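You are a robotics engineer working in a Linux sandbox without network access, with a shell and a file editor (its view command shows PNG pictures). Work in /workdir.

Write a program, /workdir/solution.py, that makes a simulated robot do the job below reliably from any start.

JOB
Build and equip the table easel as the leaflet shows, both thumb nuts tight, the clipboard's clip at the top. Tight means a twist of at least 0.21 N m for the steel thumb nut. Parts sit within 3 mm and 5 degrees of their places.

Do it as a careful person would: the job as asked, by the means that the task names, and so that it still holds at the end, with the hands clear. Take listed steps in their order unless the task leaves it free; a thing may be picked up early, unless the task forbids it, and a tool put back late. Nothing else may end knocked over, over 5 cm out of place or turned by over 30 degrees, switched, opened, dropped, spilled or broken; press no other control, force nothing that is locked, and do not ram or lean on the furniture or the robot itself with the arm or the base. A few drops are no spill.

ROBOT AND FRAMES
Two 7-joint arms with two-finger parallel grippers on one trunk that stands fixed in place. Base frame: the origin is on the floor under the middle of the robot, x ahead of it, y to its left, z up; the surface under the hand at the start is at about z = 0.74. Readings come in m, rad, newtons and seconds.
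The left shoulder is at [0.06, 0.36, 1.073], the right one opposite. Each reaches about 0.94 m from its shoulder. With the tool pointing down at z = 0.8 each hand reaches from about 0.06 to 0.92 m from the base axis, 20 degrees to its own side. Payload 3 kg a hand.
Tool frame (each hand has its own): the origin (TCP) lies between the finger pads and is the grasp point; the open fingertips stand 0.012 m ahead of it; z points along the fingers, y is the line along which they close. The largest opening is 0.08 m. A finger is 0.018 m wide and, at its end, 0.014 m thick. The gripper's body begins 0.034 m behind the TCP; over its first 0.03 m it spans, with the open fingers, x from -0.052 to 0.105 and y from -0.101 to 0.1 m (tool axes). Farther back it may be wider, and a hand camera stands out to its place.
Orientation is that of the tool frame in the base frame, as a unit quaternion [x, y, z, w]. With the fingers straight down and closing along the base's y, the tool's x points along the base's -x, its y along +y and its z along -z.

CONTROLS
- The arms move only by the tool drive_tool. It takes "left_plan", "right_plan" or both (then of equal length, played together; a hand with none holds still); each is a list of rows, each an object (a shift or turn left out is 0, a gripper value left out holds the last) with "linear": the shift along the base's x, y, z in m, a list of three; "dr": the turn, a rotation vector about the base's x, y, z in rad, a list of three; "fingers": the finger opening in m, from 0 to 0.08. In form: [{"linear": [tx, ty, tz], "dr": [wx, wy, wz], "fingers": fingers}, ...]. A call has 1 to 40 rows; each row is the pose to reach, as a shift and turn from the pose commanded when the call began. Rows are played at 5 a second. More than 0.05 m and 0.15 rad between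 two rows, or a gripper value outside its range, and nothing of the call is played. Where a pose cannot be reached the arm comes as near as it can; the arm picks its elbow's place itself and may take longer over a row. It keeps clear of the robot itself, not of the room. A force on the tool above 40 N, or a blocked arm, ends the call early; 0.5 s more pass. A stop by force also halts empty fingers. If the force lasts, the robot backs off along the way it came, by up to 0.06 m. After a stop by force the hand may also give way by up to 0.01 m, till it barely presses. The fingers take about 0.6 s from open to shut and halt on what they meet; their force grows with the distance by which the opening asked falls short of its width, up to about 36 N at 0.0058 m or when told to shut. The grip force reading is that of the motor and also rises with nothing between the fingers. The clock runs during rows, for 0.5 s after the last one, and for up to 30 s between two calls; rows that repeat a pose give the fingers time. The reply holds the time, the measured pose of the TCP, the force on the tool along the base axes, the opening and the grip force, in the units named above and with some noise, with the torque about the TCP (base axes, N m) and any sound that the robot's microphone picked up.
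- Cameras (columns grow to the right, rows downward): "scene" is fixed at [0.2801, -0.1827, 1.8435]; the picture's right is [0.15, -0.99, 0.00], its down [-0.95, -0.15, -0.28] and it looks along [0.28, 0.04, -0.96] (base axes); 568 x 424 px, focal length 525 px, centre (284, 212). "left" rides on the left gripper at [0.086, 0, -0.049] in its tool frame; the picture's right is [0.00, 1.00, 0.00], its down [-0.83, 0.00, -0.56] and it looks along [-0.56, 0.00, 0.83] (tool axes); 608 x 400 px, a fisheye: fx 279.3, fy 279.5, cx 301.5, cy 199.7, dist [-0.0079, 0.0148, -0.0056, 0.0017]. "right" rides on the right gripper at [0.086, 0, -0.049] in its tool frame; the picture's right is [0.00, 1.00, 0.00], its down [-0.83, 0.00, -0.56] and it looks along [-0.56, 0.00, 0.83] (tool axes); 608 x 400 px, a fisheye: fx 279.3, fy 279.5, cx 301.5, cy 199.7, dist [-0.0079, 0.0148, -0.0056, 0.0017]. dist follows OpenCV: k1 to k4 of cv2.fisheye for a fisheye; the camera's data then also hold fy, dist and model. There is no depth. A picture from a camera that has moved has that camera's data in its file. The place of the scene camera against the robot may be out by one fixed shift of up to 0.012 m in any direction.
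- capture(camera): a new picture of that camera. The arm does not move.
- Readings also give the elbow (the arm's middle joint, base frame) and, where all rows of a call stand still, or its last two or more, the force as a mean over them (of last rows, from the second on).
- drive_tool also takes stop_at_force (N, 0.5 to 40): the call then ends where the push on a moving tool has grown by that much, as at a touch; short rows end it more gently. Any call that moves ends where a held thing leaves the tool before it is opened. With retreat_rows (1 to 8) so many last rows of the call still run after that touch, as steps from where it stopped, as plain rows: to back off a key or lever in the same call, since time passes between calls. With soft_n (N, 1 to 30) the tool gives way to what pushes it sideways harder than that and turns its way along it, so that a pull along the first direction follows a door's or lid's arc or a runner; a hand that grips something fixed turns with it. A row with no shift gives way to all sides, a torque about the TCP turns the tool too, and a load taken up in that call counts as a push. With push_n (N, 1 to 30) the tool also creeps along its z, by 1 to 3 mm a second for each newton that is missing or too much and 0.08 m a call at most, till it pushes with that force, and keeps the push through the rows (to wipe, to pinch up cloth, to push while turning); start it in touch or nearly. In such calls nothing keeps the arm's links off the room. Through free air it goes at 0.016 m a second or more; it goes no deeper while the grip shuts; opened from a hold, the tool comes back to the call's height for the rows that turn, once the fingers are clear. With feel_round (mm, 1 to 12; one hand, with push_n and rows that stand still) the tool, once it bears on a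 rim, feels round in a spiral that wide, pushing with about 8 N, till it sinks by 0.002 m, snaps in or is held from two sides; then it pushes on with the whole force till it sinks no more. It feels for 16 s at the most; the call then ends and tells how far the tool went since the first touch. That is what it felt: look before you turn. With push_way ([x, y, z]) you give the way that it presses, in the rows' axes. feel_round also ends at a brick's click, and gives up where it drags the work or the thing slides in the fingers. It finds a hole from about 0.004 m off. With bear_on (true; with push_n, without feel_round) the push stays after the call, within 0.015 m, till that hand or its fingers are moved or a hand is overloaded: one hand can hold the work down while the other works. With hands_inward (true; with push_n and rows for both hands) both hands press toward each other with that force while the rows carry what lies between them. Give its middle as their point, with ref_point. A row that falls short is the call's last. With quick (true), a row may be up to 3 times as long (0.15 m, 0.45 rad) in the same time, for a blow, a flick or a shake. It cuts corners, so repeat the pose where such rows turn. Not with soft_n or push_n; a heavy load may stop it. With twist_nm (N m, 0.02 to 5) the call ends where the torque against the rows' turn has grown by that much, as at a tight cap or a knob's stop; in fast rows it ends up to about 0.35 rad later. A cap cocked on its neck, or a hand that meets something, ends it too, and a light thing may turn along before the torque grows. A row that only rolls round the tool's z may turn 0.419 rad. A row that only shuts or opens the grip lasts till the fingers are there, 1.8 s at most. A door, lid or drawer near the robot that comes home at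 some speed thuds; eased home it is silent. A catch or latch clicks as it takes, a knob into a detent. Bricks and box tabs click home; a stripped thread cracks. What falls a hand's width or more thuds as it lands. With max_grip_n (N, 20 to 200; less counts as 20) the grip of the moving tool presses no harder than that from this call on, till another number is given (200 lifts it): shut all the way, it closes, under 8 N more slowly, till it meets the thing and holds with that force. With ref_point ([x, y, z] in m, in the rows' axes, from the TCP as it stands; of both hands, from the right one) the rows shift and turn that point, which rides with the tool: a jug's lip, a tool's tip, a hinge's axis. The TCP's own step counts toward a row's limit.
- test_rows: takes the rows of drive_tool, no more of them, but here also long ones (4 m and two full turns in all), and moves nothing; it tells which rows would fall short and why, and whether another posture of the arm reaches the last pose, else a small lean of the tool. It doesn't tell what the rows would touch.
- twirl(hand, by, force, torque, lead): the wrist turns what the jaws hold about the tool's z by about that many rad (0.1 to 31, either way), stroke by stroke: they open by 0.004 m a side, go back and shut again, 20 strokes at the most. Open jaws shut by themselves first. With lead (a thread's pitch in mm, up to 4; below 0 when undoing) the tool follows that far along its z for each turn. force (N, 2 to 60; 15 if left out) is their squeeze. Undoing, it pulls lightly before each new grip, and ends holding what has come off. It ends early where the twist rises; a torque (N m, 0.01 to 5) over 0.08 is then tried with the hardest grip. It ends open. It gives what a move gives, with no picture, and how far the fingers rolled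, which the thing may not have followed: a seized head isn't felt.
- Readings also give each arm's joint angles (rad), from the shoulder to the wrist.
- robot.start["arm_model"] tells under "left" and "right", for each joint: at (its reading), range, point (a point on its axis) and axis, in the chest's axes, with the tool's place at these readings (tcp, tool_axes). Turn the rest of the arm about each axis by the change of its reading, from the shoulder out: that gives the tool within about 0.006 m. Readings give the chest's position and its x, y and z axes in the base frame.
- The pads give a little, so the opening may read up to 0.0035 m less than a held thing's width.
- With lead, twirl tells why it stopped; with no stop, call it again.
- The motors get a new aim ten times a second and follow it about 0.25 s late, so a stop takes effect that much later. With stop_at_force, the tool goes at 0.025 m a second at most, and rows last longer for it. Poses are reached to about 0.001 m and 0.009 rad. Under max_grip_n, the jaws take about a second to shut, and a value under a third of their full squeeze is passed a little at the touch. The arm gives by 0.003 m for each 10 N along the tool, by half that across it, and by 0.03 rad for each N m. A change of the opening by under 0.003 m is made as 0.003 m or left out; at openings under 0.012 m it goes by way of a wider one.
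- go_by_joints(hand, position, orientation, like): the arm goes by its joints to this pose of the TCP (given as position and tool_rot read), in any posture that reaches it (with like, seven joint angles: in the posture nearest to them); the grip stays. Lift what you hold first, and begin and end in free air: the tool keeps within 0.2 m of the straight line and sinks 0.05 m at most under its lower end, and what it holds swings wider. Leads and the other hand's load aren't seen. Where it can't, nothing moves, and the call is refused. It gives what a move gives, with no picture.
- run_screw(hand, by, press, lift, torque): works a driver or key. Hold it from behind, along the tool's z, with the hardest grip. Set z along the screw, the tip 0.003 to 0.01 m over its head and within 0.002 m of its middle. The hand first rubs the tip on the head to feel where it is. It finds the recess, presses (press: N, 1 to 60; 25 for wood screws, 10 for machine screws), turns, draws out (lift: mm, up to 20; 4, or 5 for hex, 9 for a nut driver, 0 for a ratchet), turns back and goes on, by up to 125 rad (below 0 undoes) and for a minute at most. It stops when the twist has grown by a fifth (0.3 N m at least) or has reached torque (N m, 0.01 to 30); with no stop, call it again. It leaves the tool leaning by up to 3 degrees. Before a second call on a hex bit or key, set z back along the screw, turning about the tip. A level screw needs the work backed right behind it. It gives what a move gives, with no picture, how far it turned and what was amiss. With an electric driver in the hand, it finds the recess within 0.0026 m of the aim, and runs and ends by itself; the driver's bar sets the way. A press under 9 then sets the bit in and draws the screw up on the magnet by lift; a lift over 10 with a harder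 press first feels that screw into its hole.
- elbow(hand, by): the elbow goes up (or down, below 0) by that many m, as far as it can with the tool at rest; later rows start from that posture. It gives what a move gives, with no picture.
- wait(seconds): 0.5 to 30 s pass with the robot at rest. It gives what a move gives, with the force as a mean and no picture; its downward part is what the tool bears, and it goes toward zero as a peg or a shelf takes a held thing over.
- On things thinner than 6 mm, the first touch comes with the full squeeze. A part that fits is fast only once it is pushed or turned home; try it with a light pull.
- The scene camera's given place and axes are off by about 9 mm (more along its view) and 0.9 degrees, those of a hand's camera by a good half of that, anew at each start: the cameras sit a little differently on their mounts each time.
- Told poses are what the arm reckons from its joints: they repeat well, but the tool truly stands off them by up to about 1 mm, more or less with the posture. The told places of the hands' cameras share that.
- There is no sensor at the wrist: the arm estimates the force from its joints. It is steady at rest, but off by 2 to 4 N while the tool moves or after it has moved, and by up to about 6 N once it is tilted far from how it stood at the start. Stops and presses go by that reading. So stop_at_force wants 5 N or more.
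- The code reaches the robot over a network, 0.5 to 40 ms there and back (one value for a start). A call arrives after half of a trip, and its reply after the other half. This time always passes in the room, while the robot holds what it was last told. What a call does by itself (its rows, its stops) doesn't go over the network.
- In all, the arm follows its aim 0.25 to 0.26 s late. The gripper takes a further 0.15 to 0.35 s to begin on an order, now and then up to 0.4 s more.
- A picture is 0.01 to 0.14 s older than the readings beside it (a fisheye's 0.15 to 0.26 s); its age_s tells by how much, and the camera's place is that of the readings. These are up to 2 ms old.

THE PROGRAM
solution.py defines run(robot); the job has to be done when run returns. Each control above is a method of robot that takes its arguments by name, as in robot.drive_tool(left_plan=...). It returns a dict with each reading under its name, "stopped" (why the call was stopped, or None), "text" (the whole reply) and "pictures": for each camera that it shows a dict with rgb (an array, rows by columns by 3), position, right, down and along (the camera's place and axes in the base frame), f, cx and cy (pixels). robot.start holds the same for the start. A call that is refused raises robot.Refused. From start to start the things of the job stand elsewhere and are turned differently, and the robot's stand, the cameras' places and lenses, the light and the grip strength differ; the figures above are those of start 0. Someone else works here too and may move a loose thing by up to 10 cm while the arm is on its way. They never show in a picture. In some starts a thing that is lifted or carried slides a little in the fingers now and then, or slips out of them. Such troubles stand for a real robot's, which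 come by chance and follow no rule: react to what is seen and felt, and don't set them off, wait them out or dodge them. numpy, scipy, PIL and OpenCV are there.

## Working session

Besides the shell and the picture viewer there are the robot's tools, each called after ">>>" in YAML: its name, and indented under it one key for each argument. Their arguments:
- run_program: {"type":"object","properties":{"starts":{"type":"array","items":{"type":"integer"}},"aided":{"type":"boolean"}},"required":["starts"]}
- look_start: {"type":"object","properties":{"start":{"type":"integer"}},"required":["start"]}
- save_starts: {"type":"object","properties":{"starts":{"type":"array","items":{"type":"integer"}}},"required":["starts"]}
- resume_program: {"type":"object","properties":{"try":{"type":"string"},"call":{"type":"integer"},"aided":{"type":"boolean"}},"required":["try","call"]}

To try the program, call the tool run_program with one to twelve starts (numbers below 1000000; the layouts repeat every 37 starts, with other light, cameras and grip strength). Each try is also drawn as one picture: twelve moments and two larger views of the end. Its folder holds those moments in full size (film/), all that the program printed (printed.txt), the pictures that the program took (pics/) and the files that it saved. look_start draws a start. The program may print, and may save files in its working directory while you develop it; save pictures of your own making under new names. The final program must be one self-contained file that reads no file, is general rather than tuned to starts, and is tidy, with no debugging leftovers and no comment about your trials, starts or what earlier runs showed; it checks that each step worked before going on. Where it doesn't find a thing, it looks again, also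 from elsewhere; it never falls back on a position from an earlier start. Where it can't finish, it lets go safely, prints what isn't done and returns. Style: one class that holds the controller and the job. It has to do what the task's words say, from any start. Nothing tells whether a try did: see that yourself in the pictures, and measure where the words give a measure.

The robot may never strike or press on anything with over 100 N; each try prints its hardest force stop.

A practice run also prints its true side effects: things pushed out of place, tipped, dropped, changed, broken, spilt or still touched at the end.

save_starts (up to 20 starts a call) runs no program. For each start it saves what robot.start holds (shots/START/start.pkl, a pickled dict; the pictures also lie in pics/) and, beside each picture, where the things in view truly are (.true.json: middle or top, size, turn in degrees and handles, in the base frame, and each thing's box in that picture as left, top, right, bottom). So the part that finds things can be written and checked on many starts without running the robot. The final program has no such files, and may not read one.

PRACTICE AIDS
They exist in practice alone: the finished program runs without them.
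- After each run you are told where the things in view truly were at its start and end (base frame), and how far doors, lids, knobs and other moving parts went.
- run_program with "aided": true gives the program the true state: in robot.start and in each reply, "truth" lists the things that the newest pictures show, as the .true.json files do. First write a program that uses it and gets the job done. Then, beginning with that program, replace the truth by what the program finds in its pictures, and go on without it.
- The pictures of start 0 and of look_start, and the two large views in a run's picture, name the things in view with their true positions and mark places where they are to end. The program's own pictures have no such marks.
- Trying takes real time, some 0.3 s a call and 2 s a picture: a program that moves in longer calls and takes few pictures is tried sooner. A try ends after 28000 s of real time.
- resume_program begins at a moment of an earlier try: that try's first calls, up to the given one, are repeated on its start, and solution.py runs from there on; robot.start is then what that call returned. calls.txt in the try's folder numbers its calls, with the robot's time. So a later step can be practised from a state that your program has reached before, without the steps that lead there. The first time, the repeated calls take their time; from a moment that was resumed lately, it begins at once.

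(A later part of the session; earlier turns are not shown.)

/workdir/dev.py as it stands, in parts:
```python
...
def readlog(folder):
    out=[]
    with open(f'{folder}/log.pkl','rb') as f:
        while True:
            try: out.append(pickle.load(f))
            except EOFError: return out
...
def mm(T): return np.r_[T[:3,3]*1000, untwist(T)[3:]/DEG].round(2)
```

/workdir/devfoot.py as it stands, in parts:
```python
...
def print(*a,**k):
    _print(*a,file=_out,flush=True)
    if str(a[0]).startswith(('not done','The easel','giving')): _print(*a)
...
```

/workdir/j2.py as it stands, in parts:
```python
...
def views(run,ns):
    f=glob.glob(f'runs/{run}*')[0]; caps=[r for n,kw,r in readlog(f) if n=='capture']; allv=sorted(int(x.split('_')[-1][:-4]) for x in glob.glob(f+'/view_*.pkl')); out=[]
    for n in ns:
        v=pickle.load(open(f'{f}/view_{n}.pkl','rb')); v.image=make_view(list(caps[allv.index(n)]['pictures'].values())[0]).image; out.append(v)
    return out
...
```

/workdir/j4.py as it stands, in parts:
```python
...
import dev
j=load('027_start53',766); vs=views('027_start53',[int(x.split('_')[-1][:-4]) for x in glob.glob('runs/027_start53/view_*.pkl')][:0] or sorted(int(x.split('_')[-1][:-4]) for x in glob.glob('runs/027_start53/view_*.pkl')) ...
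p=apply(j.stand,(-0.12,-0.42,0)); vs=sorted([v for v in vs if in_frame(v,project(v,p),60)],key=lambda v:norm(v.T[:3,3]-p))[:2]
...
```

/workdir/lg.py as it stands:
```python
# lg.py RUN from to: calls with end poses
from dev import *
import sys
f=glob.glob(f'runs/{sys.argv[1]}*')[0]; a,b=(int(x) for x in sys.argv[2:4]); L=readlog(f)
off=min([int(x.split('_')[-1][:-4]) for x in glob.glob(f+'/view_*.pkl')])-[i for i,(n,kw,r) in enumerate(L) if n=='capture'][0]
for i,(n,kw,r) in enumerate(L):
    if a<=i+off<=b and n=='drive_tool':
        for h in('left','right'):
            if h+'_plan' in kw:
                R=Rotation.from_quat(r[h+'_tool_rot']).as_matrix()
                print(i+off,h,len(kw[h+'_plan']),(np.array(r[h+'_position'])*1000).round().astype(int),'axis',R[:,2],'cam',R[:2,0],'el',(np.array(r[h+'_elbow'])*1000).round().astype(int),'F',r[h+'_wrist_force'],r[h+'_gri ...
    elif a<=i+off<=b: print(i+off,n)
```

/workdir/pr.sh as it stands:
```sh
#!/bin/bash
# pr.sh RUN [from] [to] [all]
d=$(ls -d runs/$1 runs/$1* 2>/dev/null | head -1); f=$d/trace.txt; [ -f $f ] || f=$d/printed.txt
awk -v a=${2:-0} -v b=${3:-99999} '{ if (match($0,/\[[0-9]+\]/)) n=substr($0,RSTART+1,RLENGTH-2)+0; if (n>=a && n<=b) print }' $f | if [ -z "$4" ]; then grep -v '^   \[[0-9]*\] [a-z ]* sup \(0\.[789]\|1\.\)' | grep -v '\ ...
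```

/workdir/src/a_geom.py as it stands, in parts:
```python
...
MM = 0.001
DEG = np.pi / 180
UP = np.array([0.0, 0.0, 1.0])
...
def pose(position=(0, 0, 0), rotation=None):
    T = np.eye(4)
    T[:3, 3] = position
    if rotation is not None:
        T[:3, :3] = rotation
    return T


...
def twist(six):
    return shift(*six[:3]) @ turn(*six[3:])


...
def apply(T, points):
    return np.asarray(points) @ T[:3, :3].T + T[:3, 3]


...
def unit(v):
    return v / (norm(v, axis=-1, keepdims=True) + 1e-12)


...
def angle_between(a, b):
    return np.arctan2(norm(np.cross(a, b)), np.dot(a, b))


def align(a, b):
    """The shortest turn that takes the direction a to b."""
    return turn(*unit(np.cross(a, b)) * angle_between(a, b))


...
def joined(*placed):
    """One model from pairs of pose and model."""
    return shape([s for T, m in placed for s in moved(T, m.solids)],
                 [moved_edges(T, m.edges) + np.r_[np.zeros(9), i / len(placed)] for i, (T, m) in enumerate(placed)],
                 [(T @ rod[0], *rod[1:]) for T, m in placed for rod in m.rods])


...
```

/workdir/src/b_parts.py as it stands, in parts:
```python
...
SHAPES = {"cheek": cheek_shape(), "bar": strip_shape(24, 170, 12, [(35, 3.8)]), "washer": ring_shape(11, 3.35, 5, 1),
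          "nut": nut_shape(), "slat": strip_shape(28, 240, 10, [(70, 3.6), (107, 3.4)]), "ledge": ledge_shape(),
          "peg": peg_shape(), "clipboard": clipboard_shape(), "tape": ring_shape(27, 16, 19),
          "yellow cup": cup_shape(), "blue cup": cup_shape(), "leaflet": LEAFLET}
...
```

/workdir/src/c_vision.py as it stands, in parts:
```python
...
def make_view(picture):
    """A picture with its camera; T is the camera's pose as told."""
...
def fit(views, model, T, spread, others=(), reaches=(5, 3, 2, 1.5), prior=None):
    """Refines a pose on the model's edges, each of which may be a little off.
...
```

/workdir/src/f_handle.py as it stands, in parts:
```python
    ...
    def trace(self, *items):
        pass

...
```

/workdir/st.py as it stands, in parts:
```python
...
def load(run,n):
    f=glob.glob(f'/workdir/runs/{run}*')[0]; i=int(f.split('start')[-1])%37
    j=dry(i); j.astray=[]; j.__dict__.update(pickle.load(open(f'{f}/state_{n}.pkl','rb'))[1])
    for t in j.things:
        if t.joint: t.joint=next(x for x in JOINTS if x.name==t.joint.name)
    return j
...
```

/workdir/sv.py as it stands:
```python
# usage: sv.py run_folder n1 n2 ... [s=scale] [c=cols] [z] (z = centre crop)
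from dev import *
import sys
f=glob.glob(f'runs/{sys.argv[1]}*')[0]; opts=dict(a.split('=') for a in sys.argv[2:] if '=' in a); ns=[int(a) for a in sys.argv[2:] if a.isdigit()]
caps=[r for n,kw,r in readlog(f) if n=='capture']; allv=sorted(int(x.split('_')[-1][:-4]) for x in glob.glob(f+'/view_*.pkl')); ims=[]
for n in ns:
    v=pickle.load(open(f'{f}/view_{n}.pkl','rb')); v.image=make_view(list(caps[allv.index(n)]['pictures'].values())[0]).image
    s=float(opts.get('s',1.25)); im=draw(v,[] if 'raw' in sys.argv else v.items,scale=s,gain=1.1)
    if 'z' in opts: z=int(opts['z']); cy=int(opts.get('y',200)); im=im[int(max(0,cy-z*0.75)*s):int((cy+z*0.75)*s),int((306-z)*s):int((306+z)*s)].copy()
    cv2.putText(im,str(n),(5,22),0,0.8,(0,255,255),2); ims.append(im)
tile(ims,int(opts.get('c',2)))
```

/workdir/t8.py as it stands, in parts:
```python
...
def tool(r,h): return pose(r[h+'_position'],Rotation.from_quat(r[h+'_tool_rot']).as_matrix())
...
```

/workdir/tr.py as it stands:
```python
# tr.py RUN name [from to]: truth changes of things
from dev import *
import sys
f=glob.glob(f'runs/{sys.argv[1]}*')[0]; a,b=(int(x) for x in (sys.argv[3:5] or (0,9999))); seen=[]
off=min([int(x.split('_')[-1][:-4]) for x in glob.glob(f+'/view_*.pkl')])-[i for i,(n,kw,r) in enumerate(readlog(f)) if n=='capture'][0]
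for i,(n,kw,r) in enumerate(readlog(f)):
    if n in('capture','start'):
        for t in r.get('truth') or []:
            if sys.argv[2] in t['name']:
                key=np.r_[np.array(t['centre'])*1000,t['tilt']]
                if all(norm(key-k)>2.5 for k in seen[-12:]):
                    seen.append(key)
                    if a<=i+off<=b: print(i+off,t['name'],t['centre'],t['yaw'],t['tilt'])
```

```bash
cd /workdir && ./pr.sh 028_start50 560 660 all | cut -c1-140 | head -60; python tr.py 028_start50 slat 400 700; python tr.py 028_start50 peg 400 700;python tr.py 028_start50 clipb 400 700; python lg.py 028_start50 485 494 | cut -c1-220
```

```text
 [562] easel sup 0.66 n 206 d [-0.43 -0.59 0.46 0.53 -0.29 0.52] 
 [562] blue cup sup 0.94 n 107 d [-1.59 1.08 0.85 -0.31 0.22 0. ] 
 [562] sits [-1.59 1.08 0.85 -0.31 0.22 0. ]
== [562] t=1259 cpu=154 blue cup TRUE d=[ 1.6 -2.1 -1.6] tilt 0 vs 0
 [564] easel sup 0.58 n 442 d [ 0.77 0.9 0.39 0.19 0.48 -0.88] 
 [566] easel sup 0.58 n 606 d [ 0.18 -0.03 -0.01 -0.22 -0.2 0.12] 
 [564] clipboard sup 0.83 n 329 d [ 0.03 -1.71 1.25 -0.06 0.32 -0.23] 
 [566] sits [ 0.03 -1.71 1.25 -0.06 0.32 -0.23]
 [564] tape sup 0.89 n 74 d [ 0.76 0.34 -1.18 -0.08 -0.36 0. ] 
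 [566] sits [ 0.76 0.34 -1.18 -0.08 -0.36 -0. ]
 [564] yellow cup sup 0.95 n 204 d [-0.44 -0.69 -0.61 -0.54 -0.04 0. ] 
 [566] sits [-0.44 -0.69 -0.61 -0.54 -0.04 -0. ]
 [564] peg sup 0.52 n 35 d [ 2.03 1.39 -4.12 1.28 1.58 0.01] 
 [568] easel sup 0.65 n 933 d [-0.22 0.45 0.28 0.01 -0.03 -0.03] 
 [568] peg sup 0.67 n 24 d [ 1.22 1.15 -0.77 -0.15 0.36 -0. ] 
 [568] sits [ 1.22 1.15 -0.77 -0.15 0.36 0. ]
 [566] peg sup 0.20 n 7 d [-2.77 0.14 -0.74 -0.04 -1.14 0. ] 
 [570] easel sup 0.64 n 753 d [-0.06 -0.42 0.31 -0.09 0.01 0.07] 
 [570] peg sup 0.33 n 12 d [ 0.64 -1.62 -1.25 0.22 0.74 -0. ] 
 [572] easel sup 0.62 n 380 d [-0.08 0.03 -0.37 0.39 -0. 0.27] 
 [572] peg sup 0.21 n 18 d [ 1.99 -0.96 2.09 -1.09 4.85 -0.05] 
trouble: the left peg doesn't sit in its place
 [578] closer peg sup 0.36 n 17 d [-0. -0. 0. -0. -0. 0.] 
 [582] closer peg sup 0.77 n 37 d [ 0. -0. 0. -0. 0. 0.] 
 [582] closer peg sup 0.84 n 81 d [ 0. 0. 0. 0. -0. -0.] 
 [584] found peg [ 11.55 105.97 68.41 -0.22 -19.95 -0.06] 0.84 81 TRUE d=[0. 0.2 0.4] tilt 20 vs 20
== [584] t=1304 cpu=163 found
 [588] peg sup 0.84 n 37 d [ 0.37 -0.86 0.01 0.01 -0.09 0. ] 
 [593] load sup 0.87 n 22 d [-0.53 -0.09 -0.04 0.05 0.02 -0. ] 
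 [595] easel sup 0.60 n 217 d [ 0.45 -0.15 -0.32 -0.07 -0.05 -0.13] 
 [595] slat sup 0.40 n 14 d [ 0.18 0.46 0.12 0.55 0. -0.03] 
trouble: the top slat isn't seen in its place
 [595] recover
 [597] load sup 0.84 n 21 d [-0.04 -0.04 -0. -0.01 0.04 0. ] 
 [597] shelve peg right [-115.33 171.67 -16. 0. 0. -0. ] [-0.02 -0.26 24.1 0.56 -0.1 90.09]
 [599] load sup 0.88 n 22 d [ 0.01 -0.01 0. -0.01 0.02 0. ] 
 [604] peg sup 0.87 n 42 d [-0.23 0.91 0.17 -0.48 0.13 -0. ] 
 [604] recover
 [607] easel sup 0.68 n 1013 d [-0.26 0.62 0.28 -0.36 -0.01 -0.22] 
 [607] slat sup 0.26 n 31 d [ 0.26 -0.56 -0.19 1.56 -0.27 0.88] 
 [609] easel sup 0.59 n 719 d [-0. 0.32 0.12 0.2 0.16 0.03] 
 [609] slat sup 0.23 n 47 d [-2.96 -0.59 -2.22 -0.5 -5.28 3.01] 
trouble: the top slat doesn't sit in its place
 [615] closer peg sup 0.24 n 12 d [ 0. -0. 0. -0. 0. -0.] 
 [617] closer peg sup 1.00 n 5 d [ 0. 0. 0. 0. 0. -0.] 
 [617] closer peg sup 0.71 n 10 d [ 0. -0. 0. 0. -0. 0.] 
 [621] closer peg sup 0.59 n 26 d [ 0. -0. 0. -0. 0. 0.] 
 [621] closer peg sup 0.47 n 46 d [ 0. 0. -0. -0. 0. 0.] 
 [625] closer peg sup 0.06 n 3 d [ 0. 0. 0. 0. -0. -0.] 
 [631] closer slat sup 0.90 n 62 d [ 0. 0. 0. -0. -0. 0.] 
 [631] closer slat sup 0.95 n 121 d [ 0. 0. 0. -0. -0. 0.] 
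 [633] found slat [ 25.16 0.27 71.99 -2.09 -20.64 9.09] 0.95 121 TRUE d=[-2.2 0.5 -1.5] tilt 20 vs 21
 [635] closer peg sup 0.82 n 28 d [ 0. 0. 0. -0. 0. -0.] 
 [635] closer peg sup 0.72 n 67 d [ 0. -0. 0. 0. -0. 0.] 
 [637] found peg [ 39.46 -106.53 83.18 -27.59 -3.72 158.6 ] 0.72 67 TRUE d=[-1.7 -0.1 3.2] tilt 20 vs 20
== [637] t=1445 cpu=211 found
trouble: the top slat is out of reach wherever the plate stands
 [637] recover
trouble: the top slat is out of reach wherever the plate stands
 [638] recover
400 easel slat [0.706, -0.076, 0.859] -91.0 20
402 easel slat [0.711, -0.076, 0.846] -91.0 20
475 easel slat [0.704, -0.076, 0.847] -85.0 20
491 easel slat [0.701, -0.077, 0.842] -82.0 20
432 red stop peg [0.524, -0.274, 0.781] -16.0 0
434 red stop peg [0.702, 0.032, 0.869] -17.0 23
438 red stop peg [0.705, 0.03, 0.864] -17.0 23
444 red stop peg [0.706, 0.03, 0.861] -17.0 23
450 red stop peg [0.709, 0.031, 0.855] -17.0 20
457 red stop peg [0.481, -0.359, 0.781] 81.0 0
459 red stop peg [0.7, -0.183, 0.869] 80.0 21
461 red stop peg [0.704, -0.184, 0.865] 80.0 18
463 red stop peg [0.707, 0.031, 0.858] -16.0 20
463 red stop peg [0.705, -0.183, 0.861] 80.0 17
467 red stop peg [0.707, -0.183, 0.859] 80.0 17
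475 red stop peg [0.691, 0.03, 0.859] -13.0 20
475 red stop peg [0.709, -0.183, 0.854] 80.0 20
491 red stop peg [0.682, 0.029, 0.845] -7.0 20
491 red stop peg [0.712, -0.184, 0.856] 92.0 20
593 red stop peg [0.676, 0.029, 0.862] -8.0 20
595 red stop peg [0.703, 0.031, 0.87] -7.0 20
599 red stop peg [0.56, 0.095, 0.779] -126.0 1
604 red stop peg [0.56, 0.095, 0.763] -127.0 0
484 sketch clipboard [0.72, -0.435, 0.79] -90.0 0
486 sketch clipboard [0.635, -0.076, 0.862] -90.0 20
491 sketch clipboard [0.642, -0.079, 0.838] -91.0 20
485 right 33 [686 -76 892] axis [ 0.35 -0.11 -0.93] cam [-0.04 -0.99] el [ 279 -275 1300] F [-0.8, 0.4, -1.3] 0.0117  
486 capture
487 right 20 [694 -77 874] axis [ 0.35 -0.1  -0.93] cam [-0.04 -0.99] el [ 290 -273 1288] F [0.1, 0.4, 1.4] 0.0117 stopped in row 16 (right hand): the force on the tool change 
488 right 7 [694 -77 874] axis [ 0.34 -0.1  -0.93] cam [-0.04 -0.99] el [ 291 -272 1287] F [-0.2, 0.2, 1.3] 0.0117 stopped in row 5 (right hand): the force on the tool changed 
489 right 2 [698 -82 870] axis [ 0.34 -0.14 -0.93] cam [-0.05 -0.99] el [ 293 -269 1283] F [0.1, 2.0, 5.6] 0.0117  
490 right 11 [693 -79 868] axis [ 0.34 -0.12 -0.93] cam [-0.05 -0.99] el [ 292 -270 1285] F [0.3, -2.5, 7.9] 0.0117  
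491 capture
492 right 3 [693 -79 868] axis [ 0.34 -0.12 -0.93] cam [-0.05 -0.99] el [ 291 -270 1285] F [0.3, -0.8, 0.0] 0.0277  
493 right 6 [680 -73 897] axis [ 0.33 -0.11 -0.94] cam [-0.05 -0.99] el [ 276 -275 1303] F [-0.4, -0.6, 0.7] 0.0277  
494 right 8 [ 643 -148  963] axis [ 0. -0. -1.] cam [ 0. -1.] el [ 239 -325 1344] F [0.2, 0.1, 1.1] 0.0797  
```

```bash
cd /workdir && python sv.py 028_start50 475 477 486 491 495 520 s=1.2 c=2
```

```text
(no output)
```

View /workdir/v/m1.png

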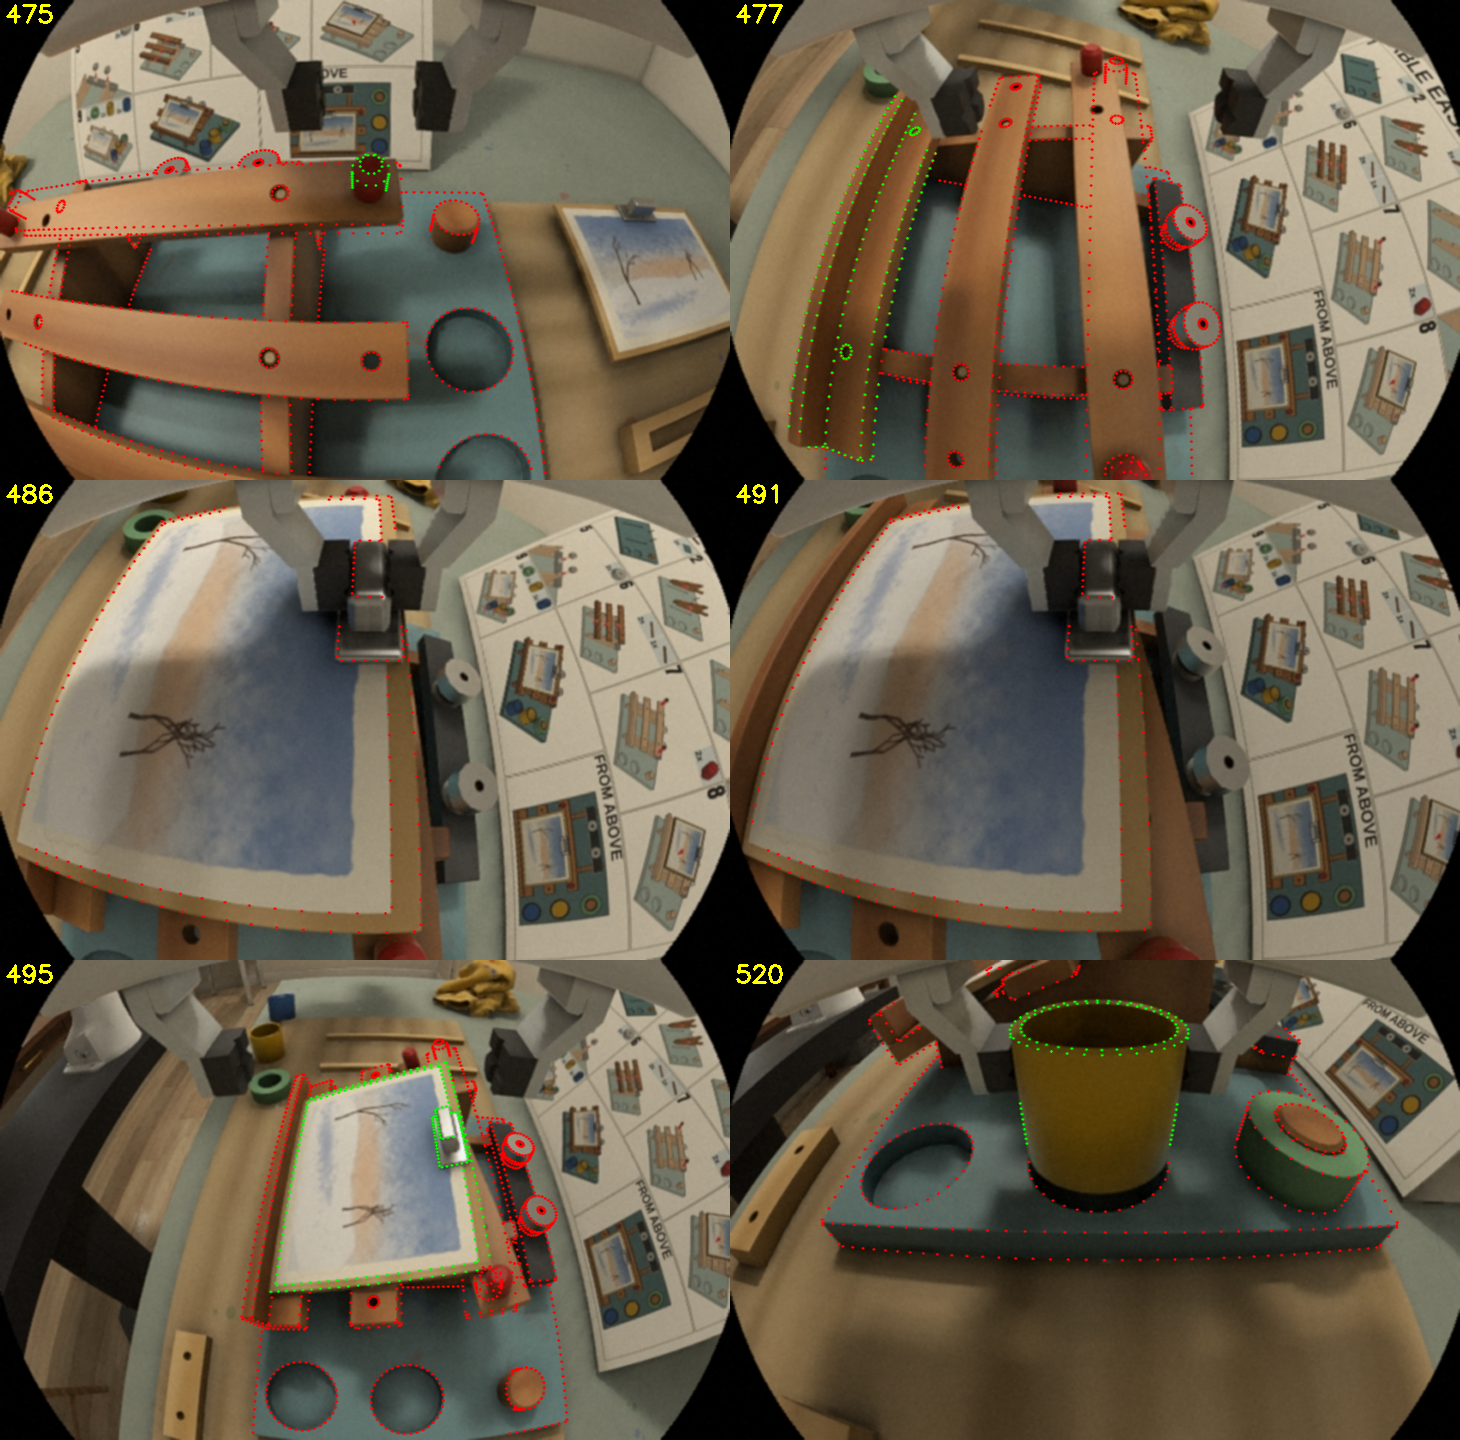

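```bash
cd /workdir && cat dev.py | head -40; for d in runs/02[5678]*; do grep -H "\] load" $d/trace.txt | awk -v d=$d '{s=$0; sub(/.* d \[/,"",s); sub(/\].*/,"",s); n=split(s,a," "); m=sqrt(a[1]^2+a[2]^2+a[3]^2); if (m>1.4 || a[5]>2 || a[5]<-2) {sub(/.*trace.txt:/,"",$0); sub(/doubt.*/,"",$0); print d,$0}}'; done | sed 's/  */ /g; s/runs\///' | cut -c1-120
```

```text
import pickle, glob, os
for _f in ['a_geom','b_parts','c_vision','c_vision2','d_arm']:
    if os.path.exists(f'/workdir/src/{_f}.py'): exec(compile(open(f'/workdir/src/{_f}.py').read(),_f,'exec'))
def draw(view,items,scale=2,flip=True,crop=None,gain=1.2):
    im=cv2.resize(np.clip(view.image[...,::-1]*gain,0,255).astype(np.uint8),None,fx=scale,fy=scale,interpolation=cv2.INTER_CUBIC)
    for edges,col in items:
        for u in project(view,edges[:,:3]):
            cv2.circle(im,tuple(int(round(((x+0.5)*scale-0.5)*16)) for x in u),12,col,-1,cv2.LINE_AA,4)
    if crop is not None:
        u=project(view,crop[0]); r=crop[1]; im=cv2.getRectSubPix(im,(int(2*r*scale),int(2*r*scale)),(float(u[0]*scale),float(u[1]*scale)))
    return np.ascontiguousarray(im[::-1,::-1]) if flip else im
def tile(ims,cols,out='/workdir/v/m1.png'):
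    ims=list(ims); H=max(i.shape[0] for i in ims); W=max(i.shape[1] for i in ims)
    ims=[cv2.copyMakeBorder(i,0,H-i.shape[0],0,W-i.shape[1],0) for i in ims]
    while len(ims)%cols: ims.append(ims[0]*0)
    cv2.imwrite(out,np.vstack([np.hstack(ims[i:i+cols]) for i in range(0,len(ims),cols)]))
def readlog(folder):
    out=[]
    with open(f'{folder}/log.pkl','rb') as f:
        while True:
            try: out.append(pickle.load(f))
            except EOFError: return out
def survey(folder):
    stand,views=pickle.load(open(f'{folder}/views.pkl','rb'))
    caps=[r for n,kw,r in readlog(folder) if n=='capture'][-len(views):]
    for v,r in zip(views,caps): v.image=make_view(list(r['pictures'].values())[0]).image; v.hand=list(r['pictures'])[0]
    return stand,views
np.set_printoptions(precision=2,suppress=True,linewidth=200)
def mm(T): return np.r_[T[:3,3]*1000, untwist(T)[3:]/DEG].round(2)
027_start38 [79] load sup 0.87 n 168 d [-0.17 0.01 -2.64 -0.58 -0.2 -0.42] 
027_start38 [194] load sup 0.96 n 82 d [ 1.07 0.04 2.37 0.06 -0.04 -0.05] 
027_start38 [575] load sup 0.90 n 122 d [-0.21 0.1 0.48 0.05 2.86 0.03] 
027_start38 [669] load sup 0.82 n 20 d [-0.03 -0.06 -0.19 0.09 2.53 0. ] 
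027_start38 [753] load sup 0.84 n 131 d [ 0.15 0.02 0.01 -0.03 -4.13 0.1 ] 
027_start38 [755] load sup 0.90 n 141 d [ 0.52 -0.17 0.13 -0.07 -3.77 -0.01] 
027_start40 [494] load sup 0.78 n 86 d [-0.5 0.07 4.11 0.27 -0.73 0.01] 
027_start40 [511] load sup 0.83 n 27 d [-0.5 -0.11 0.5 -0.1 3.5 0.04] 
027_start43 [121] load sup 0.90 n 38 d [ 1.1 0. -1.03 -0.03 0.27 0. ] 
027_start43 [595] load sup 0.80 n 20 d [-4.21 -0.15 2.54 -0.23 4.74 -0.04] 
027_start53 [577] load sup 0.88 n 22 d [-2. 0.12 1.22 0.14 4.63 -0.01] 
027_start53 [607] load sup 0.91 n 20 d [-1.69 0.05 -0.09 -0.03 -0.01 0.04] 
027_start53 [629] load sup 0.78 n 27 d [-0.3 -0.18 1.33 -0.01 12.11 0.09] 
027_start53 [710] load sup 0.80 n 23 d [ 3.37 -0.12 -2.49 0.03 2.85 0.03] 
027_start53 [729] load sup 0.99 n 20 d [ 0.93 -0.21 -1.56 0.02 -0.33 0.08] 
027_start57 [70] load sup 0.99 n 130 d [ 1.84 0.02 -1.05 -0.06 0.2 -0.1 ] 
028_start41 [153] load sup 0.92 n 43 d [ 1.3 0.05 -0.74 0.11 0.01 -0. ] 
028_start50 [60] load sup 0.80 n 104 d [ 1.1 -0.1 -1.95 -0.3 0.41 0.08] 
028_start50 [63] load sup 0.86 n 113 d [-0.83 -0.2 1.14 0.12 1.12 0.23] 
028_start50 [432] load sup 0.87 n 19 d [-1.79 -0.09 1. -0. 2.7 -0. ] 
028_start50 [459] load sup 0.76 n 19 d [ 3.14 0. -1.72 0.05 -2.85 0.01] 
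028_start52 [377] load sup 0.72 n 121 d [ 1.05 -0.33 -1.38 0.33 -0.56 0.5 ] 
028_start52 [395] load sup 0.76 n 127 d [-1.66 -0.2 -0.25 0.13 -0.82 0.24] 
028_start52 [397] load sup 0.86 n 142 d [ 1.78 -0.13 -0.6 -0. -0.22 0.18] 
028_start52 [626] load sup 0.77 n 36 d [ 2.01 -0.11 -0.44 -0.02 -13.55 -0.06] 
028_start52 [849] load sup 0.80 n 18 d [ 2.84 0.07 -1.74 0.05 -2.81 0.01] 
028_start52 [853] load sup 0.74 n 18 d [-6.75 -0.06 4.96 -0.01 8.33 -0.01] 
028_start52 [855] load sup 0.85 n 20 d [ 6.68 0.03 -3.64 0.01 -7.14 -0. ] 
028_start52 [887] load sup 0.87 n 22 d [-4.5 -0.17 3.25 0. 4.75 -0.01] 
028_start58 [80] load sup 0.83 n 19 d [-3.59 0.07 1.7 0.05 4.29 0.01] 
028_start62 [127] load sup 0.93 n 43 d [ 1.67 0.03 0.13 -0.13 -0.01 -0. ] 
028_start90 [636] load sup 0.88 n 20 d [ 3.6 -0.17 -1.94 -0.07 -4.14 -0.02] 
028_start90 [648] load sup 0.79 n 20 d [-3.57 0.11 2.33 0.04 4.7 0.01] 
028_start94 [79] load sup 0.86 n 19 d [ 2.98 0.17 -1.92 -0.25 -2.56 -0.07] 
028_start94 [81] load sup 0.91 n 21 d [-3.24 -0.34 2.02 -0.49 4.9 -0.12] 
028_start94 [100] load sup 0.92 n 82 d [ 0.68 0.26 -2.29 0.22 3.5 -0.27] grep: runs/025_start1/trace.txt: No such file or directory
grep: runs/026_start0/trace.txt: No such file or directory
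grep: runs/026_start14/trace.txt: No such file or directory
grep: runs/026_start16/trace.txt: No such file or directory
grep: runs/026_start20/trace.txt: No such file or directory
grep: runs/026_start6/trace.txt: No such file or directory
grep: runs/026_start9/trace.txt: No such file or directory
```

```bash
cd /workdir && cat > t.py <<'E'
from dev import *
import re,sys
out=[]
for f in sorted(glob.glob('runs/02[78]*')):
    lines=[l for l in open(f+'/trace.txt')]
    L=None
    allv=sorted(int(x.split('_')[-1][:-4]) for x in glob.glob(f+'/view_*.pkl'))
    byview={}
    for l in lines:
        m=re.match(r'\s+\[(\d+)\] (.{9,}?) sup ([\d.]+) n (\d+) d \[([^\]]*)\]',l)
        if m: byview.setdefault(int(m[1]),[]).append((m[2].strip(),float(m[3]),int(m[4]),np.array(m[5].split(),float)))
    caps=[r for n,kw,r in readlog(f) if n=='capture']
    for n,its in byview.items():
        for k,(tag,sup,cnt,d) in enumerate(its):
            if tag!='load': continue
            v=pickle.load(open(f'{f}/view_{n}.pkl','rb'))
            if k>=len(v.items): continue
            e=v.items[k][0]
            if not len(e): continue
            labs=[e[e[:,9]==x] for x in np.unique(e[:,9])]
            top=[x for x in labs if len(x)==12 and abs(norm(x[0,:3]-x[:,:3].mean(0))-0.004)<1e-4]
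            if not top: continue
            c=top[0][:,:3].mean(0); z=unit(np.cross(top[0][0,:3]-c,top[0][2,:3]-c))
            T=pose(c-0.028*z)@align(UP,z)
            F=v.tool@twist(np.r_[d[:3]*MM,d[3:]*DEG]); ih=inv(F)@T
            r=caps[allv.index(n)]; v.image=make_view(list(r['pictures'].values())[0]).image; v.items=[]
            mid=apply(T,(0,0,0.014)); tr=[t for t in r.get('truth') or [] if 'peg' in t['name']]
            t=min(tr,key=lambda t:norm(t['centre']-mid)) if tr else None
            out.append((f[5:],n,v,ih,d,sup,t))
    del caps
pickle.dump(out,open('v/pegviews.pkl','wb')); print(len(out))
E
python t.py; ls -la v/pegviews.pkl
cat > t2.py <<'E'
from dev import *
out=pickle.load(open('v/pegviews.pkl','rb')); last=None
for f,n,v,ih,d,sup,t in out:
    if last and last[0]==f and n-last[1]<24: ih=last[2]
    last=(f,n,ih)
    model=joined((ih,SHAPES['peg']))
    a=fit([v],model,v.tool,(0.6, 0.15, 0.12, 0.25, 0.35, 0.3),[],(4,2.5,1.5))
    T=v.tool@ih; e=(np.array(t['centre'])-apply(T,(0,0,.014)))@v.tool[:3,:3]*1000 if t else np.zeros(3)
    if a.support<0.8 or norm(d[:3])>1: print(f[4:],n,'nominal %.2f n %d'%(a.support,a.count),mm(inv(v.tool)@a.T)[[0,2,4]],'| run %.2f'%sup,d[[0,2,4]],'| true',e.round(1),t and t['tilt'],round(angle_between(T[:3,2],UP)/DEG))
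E
python t2.py
```

```text
115
-rw-r--r-- 1 agent agent 336137290 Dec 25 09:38 v/pegviews.pkl
start38 142 nominal 0.90 n 19 [1.3  0.09 0.02] | run 0.90 [1.23 0.08 0.01] | true [-0.2  0.1  0.4] 0 0
start38 649 nominal 0.30 n 8 [-0.32 -0.01 -0.01] | run 0.96 [-0.5  -0.04  0.04] | true [-1.7 -0.2 -3. ] 1 12
start38 651 nominal 0.28 n 8 [-0.14 -0.   -0.02] | run 0.81 [-0.08 -0.02  0.05] | true [-2.1 -0.2 -2.2] 20 21
start38 653 nominal 0.58 n 17 [ 0.76  0.05 -0.01] | run 0.85 [-0.   -0.01  0.06] | true [-1.4  0.4 -2.7] 20 21
start38 655 nominal 0.41 n 11 [-0.3  -0.03 -0.01] | run 0.80 [ 0.04 -0.01  0.04] | true [-1.6  0.1 -2.7] 20 21
start38 669 nominal 0.32 n 9 [-0.4  -0.02 -0.05] | run 0.82 [-0.03 -0.19  2.53] | true [-1.8  0.4 -3.3] 20 21
start38 672 nominal 0.45 n 13 [-0.21 -0.02  0.01] | run 0.90 [-0.02 -0.01 -0.01] | true [-1.4 -0.5 -3.4] 1 9
start38 687 nominal 0.45 n 12 [-0.33  0.   -0.03] | run 0.95 [-0.81 -0.1   0.05] | true [ 0.8  0.  -1.6] 0 0
start38 704 nominal 0.72 n 20 [-1.66 -0.18  0.08] | run 0.90 [-0.33 -0.04  0.02] | true [ 1.   0.4 -1. ] 0 1
start38 720 nominal 0.39 n 11 [0.07 0.   0.  ] | run 0.85 [-0.12 -0.02  0.04] | true [-1.8 -0.5 -2.7] 0 12
start38 722 nominal 0.31 n 8 [-0.34 -0.01 -0.  ] | run 0.88 [-0.03 -0.01  0.05] | true [-2.4 -0.7 -3. ] 20 9
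start38 724 nominal 0.43 n 12 [0.92 0.05 0.01] | run 0.89 [0.01 0.   0.06] | true [-1.8 -0.3 -3.5] 21 9
start38 726 nominal 0.52 n 15 [0.37 0.02 0.02] | run 0.87 [ 0.06 -0.    0.03] | true [-2.1  0.  -3. ] 21 9
start38 728 nominal 0.53 n 15 [-0.32 -0.02 -0.  ] | run 0.93 [-0.01 -0.01  0.05] | true [-2.  -0.4 -2.9] 20 9
start40 511 nominal 0.71 n 21 [0.42 0.06 0.03] | run 0.83 [-0.5  0.5  3.5] | true [-0.3 -0.5 -0.3] 19 19
start40 521 nominal 0.77 n 23 [0.1  0.02 0.1 ] | run 0.88 [ 0.25 -0.2   1.48] | true [-0.4  0.  -0.6] 18 18
start40 539 nominal 0.77 n 23 [0.03 0.01 0.12] | run 0.88 [-0.02 -0.01 -0.09] | true [-1.  -0.4  0.4] 17 17
start40 549 nominal 0.75 n 22 [0.07 0.01 0.09] | run 0.88 [ 0.08  0.   -0.05] | true [-0.5  0.3  0.4] 17 18
start40 573 nominal 0.14 n 4 [-0.72 -0.05  0.04] | run 0.91 [-0.04 -0.01  0.02] | true [-4.5 -0.4 -1.6] 0 24
start40 575 nominal 0.18 n 5 [-0.7  -0.06  0.01] | run 0.83 [-0.1  -0.01  0.03] | true [-4.9  0.3 -2.3] 20 4
start40 577 nominal 0.34 n 10 [-0.74 -0.06  0.03] | run 0.79 [-0.   -0.01  0.03] | true [-4.7 -0.6 -1.8] 20 4
start43 595 nominal 0.72 n 18 [-0.15 -0.02  0.05] | run 0.80 [-4.21  2.54  4.74] | true [ 0.8 -0.  -0.8] 0 0
start43 597 nominal 0.76 n 19 [-0.12 -0.01  0.07] | run 0.80 [ 0.05 -0.01 -0.03] | true [-0.2  0.2 -1. ] 23 23
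start43 599 nominal 0.76 n 19 [-0.15 -0.01  0.07] | run 0.80 [-0.02 -0.01 -0.02] | true [ 0.2  0.8 -0.5] 23 23
start43 621 nominal 0.63 n 15 [-1.   -0.06 -0.03] | run 0.87 [-1.06 -0.13  0.11] | true [ 2.4 -0.2 -2.7] 0 12
start43 623 nominal 0.46 n 10 [-0.64 -0.03 -0.11] | run 0.90 [-0.03 -0.05  0.12] | true [ 1.7 -0.2 -3.1] 20 18
start43 625 nominal 0.36 n 8 [-0.87 -0.06 -0.09] | run 0.93 [ 0.13 -0.02  0.07] | true [ 1.7  0.3 -3. ] 20 17
start43 627 nominal 0.43 n 10 [-0.39 -0.   -0.13] | run 0.87 [ 0.02 -0.03  0.06] | true [ 2.8 -0.  -3. ] 19 17
start53 577 nominal 0.80 n 19 [-0.48 -0.05  0.07] | run 0.88 [-2.    1.22  4.63] | true [ 1.  -0.5 -0.7] 20 20
start53 604 nominal 0.24 n 6 [-0.47 -0.03 -0.02] | run 0.91 [-0.24 -0.02  0.01] | true [-2.2  0.6 -2.2] 90 14
start53 607 nominal 0.27 n 6 [0.4  0.02 0.  ] | run 0.91 [-1.69 -0.09 -0.01] | true [-2.8 -1.  -1.5] 89 15
start53 710 nominal 0.30 n 7 [-0.42 -0.02 -0.02] | run 0.80 [ 3.37 -2.49  2.85] | true [-2.2  1.  -2.7] 90 9
start53 712 nominal 0.29 n 7 [-0.67 -0.05  0.06] | run 0.89 [-0.52  0.24 -1.58] | true [-1.4  0.7 -2.9] 91 10
start41 517 nominal 0.75 n 19 [-0.15 -0.03  0.04] | run 0.75 [-0.15 -0.03  0.04] | true [ 0.6  0.2 -0.8] 0 0
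start41 519 nominal 0.67 n 16 [-0.11 -0.02  0.02] | run 0.67 [ 0.05 -0.01  0.02] | true [ 0.8 -0.2 -0.5] 20 20
start41 521 nominal 0.64 n 16 [-0.22 -0.04  0.05] | run 0.64 [-0.09 -0.03  0.04] | true [ 0.4  0.3 -0.2] 20 20
start41 542 nominal 0.39 n 9 [ 0.45  0.02 -0.02] | run 0.79 [ 0.03 -0.01  0.09] | true [-1.9  0.4 -0.7] 0 13
start41 544 nominal 0.52 n 13 [0.38 0.01 0.03] | run 0.86 [ 0.02 -0.02 -0.01] | true [-1.8  0.8 -1.3] 21 8
start50 432 nominal 0.79 n 17 [-0.05 -0.01  0.06] | run 0.87 [-1.79  1.    2.7 ] | true [ 0.4 -0.4 -0.3] 0 0
start50 457 nominal 0.78 n 17 [-2.02 -0.16  0.06] | run 0.86 [-0.18 -0.03  0.03] | true [-0.8  0.7 -1.1] 0 1
start50 459 nominal 0.82 n 18 [-2.01 -0.15  0.06] | run 0.76 [ 3.14 -1.72 -2.85] | true [-0.2  0.3 -0.9] 21 20
start52 847 nominal 0.78 n 18 [ 0.74  0.04 -0.03] | run 0.87 [ 0.93 -0.06 -0.37] | true [ 2.1 -0.  -0.1] 0 1
start52 849 nominal 0.79 n 18 [0.72 0.05 0.01] | run 0.80 [ 2.84 -1.74 -2.81] | true [ 1.7 -0.7  0.3] 20 20
start52 851 nominal 0.79 n 19 [0.76 0.04 0.  ] | run 0.74 [-0.05  0.    0.03] | true [ 1.6 -0.8  0.1] 18 18
start52 853 nominal 0.70 n 16 [0.72 0.04 0.01] | run 0.74 [-6.75  4.96  8.33] | true [ 0.8 -1.2  0.4] 18 18
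start52 855 nominal 0.83 n 20 [ 0.75  0.04 -0.  ] | run 0.85 [ 6.68 -3.64 -7.14] | true [ 1.4 -1.   0.4] 24 24
start52 857 nominal 0.79 n 18 [ 0.68  0.05 -0.01] | run 0.83 [-0.02  0.01 -0.02] | true [ 0.5 -0.8 -0.1] 19 19
start52 863 nominal 0.78 n 18 [ 0.71  0.04 -0.01] | run 0.77 [-0.01  0.   -0.  ] | true [ 1.1 -0.4  0.2] 19 19
start52 869 nominal 0.75 n 17 [ 0.74  0.05 -0.02] | run 0.83 [ 0.05  0.01 -0.01] | true [ 0.9 -0.9  0. ] 19 19
start52 871 nominal 0.79 n 18 [ 0.75  0.04 -0.02] | run 0.78 [-0.05  0.   -0.03] | true [ 1.4 -1.3 -0.1] 19 19
start52 873 nominal 0.78 n 18 [0.72 0.04 0.03] | run 0.82 [-0.09 -0.    0.02] | true [ 1.4 -1.   0.1] 19 19
start52 875 nominal 0.79 n 19 [ 0.71  0.04 -0.  ] | run 0.74 [ 0.1   0.01 -0.03] | true [ 1.  -0.8 -0. ] 19 19
start52 877 nominal 0.73 n 17 [0.75 0.04 0.01] | run 0.83 [ 0.87 -0.63 -0.72] | true [ 1.4 -0.9  0.1] 19 19
start52 884 nominal 0.78 n 18 [ 0.75  0.05 -0.04] | run 0.83 [-0.02  0.01 -0.02] | true [ 1.2 -0.7  0.4] 18 18
start52 887 nominal 0.78 n 18 [0.66 0.05 0.04] | run 0.87 [-4.5   3.25  4.75] | true [ 1.2 -0.8  0.5] 3 3
start52 947 nominal 0.76 n 19 [ 0.04 -0.    0.04] | run 0.86 [-0.26  0.03  1.08] | true [-0.3 -0.5 -0.8] 0 1
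start52 949 nominal 0.68 n 17 [0.12 0.01 0.04] | run 0.91 [ 0.1   0.02 -0.02] | true [-0.1 -1.5 -0.8] 22 21
start52 951 nominal 0.68 n 17 [0.18 0.01 0.04] | run 0.86 [ 0.01  0.01 -0.  ] | true [-0.1 -0.9 -0.6] 22 21
start52 953 nominal 0.68 n 17 [0.18 0.01 0.03] | run 0.86 [-0.03  0.   -0.  ] | true [ 0.  -1.  -0.6] 22 21
start58 80 nominal 0.68 n 17 [-0.42 -0.04  0.05] | run 0.83 [-3.59  1.7   4.29] | true [ 0.6  0.4 -0.3] 0 1
start58 82 nominal 0.75 n 18 [-0.35 -0.04  0.01] | run 0.76 [ 0.02 -0.01 -0.02] | true [-0.1  0.5 -0.9] 4 4
start90 205 nominal 0.41 n 13 [-0.05 -0.03 -0.11] | run 0.95 [-0.83 -0.11  0.16] | true [0.7 0.3 0.6] 0 54
start90 207 nominal 0.33 n 11 [0.13 0.02 0.01] | run 0.85 [ 0.   -0.03  0.12] | true [ 0.7 -0.1 -0.1] 1 55
start90 636 nominal 0.27 n 7 [-0.2  -0.02 -0.03] | run 0.88 [ 3.6  -1.94 -4.14] | true [-3.2  0.1 -0.4] 0 25
start90 638 nominal 0.32 n 8 [ 0.38  0.   -0.02] | run 0.87 [-0.24  0.14  0.61] | true [-3.8 -0.1 -0.4] 17 14
start90 644 nominal 0.35 n 9 [-0.03 -0.02 -0.03] | run 0.78 [-0.15 -0.02  0.07] | true [-3.7 -0.5 -0.5] 18 13
start90 646 nominal 0.46 n 11 [-0.55 -0.06 -0.02] | run 0.68 [0.06 0.   0.02] | true [-4.1  0.1  0. ] 18 14
start90 648 nominal 0.35 n 9 [-0.08 -0.03 -0.02] | run 0.79 [-3.57  2.33  4.7 ] | true [-3.3  0.1  0. ] 18 14
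start90 650 nominal 0.38 n 10 [-0.03 -0.02 -0.02] | run 0.84 [-0.08 -0.   -0.01] | true [-3.2 -0.2  0.5] 22 11
start94 79 nominal 0.79 n 17 [-0.32 -0.07  0.06] | run 0.86 [ 2.98 -1.92 -2.56] | true [ 0.5  0.2 -0.4] 4 2
start94 81 nominal 0.82 n 18 [-0.28 -0.06  0.04] | run 0.91 [-3.24  2.02  4.9 ] | true [ 0.1  0.1 -0.9] 4 3
start94 624 nominal 0.47 n 11 [ 0.25  0.04 -0.02] | run 0.86 [ 0.19 -0.01  0.09] | true [-1.4  0.4  1. ] 0 13
start94 626 nominal 0.55 n 13 [0.14 0.01 0.02] | run 0.91 [ 0.29  0.03 -0.01] | true [-1.  -0.3  0.8] 21 9
```

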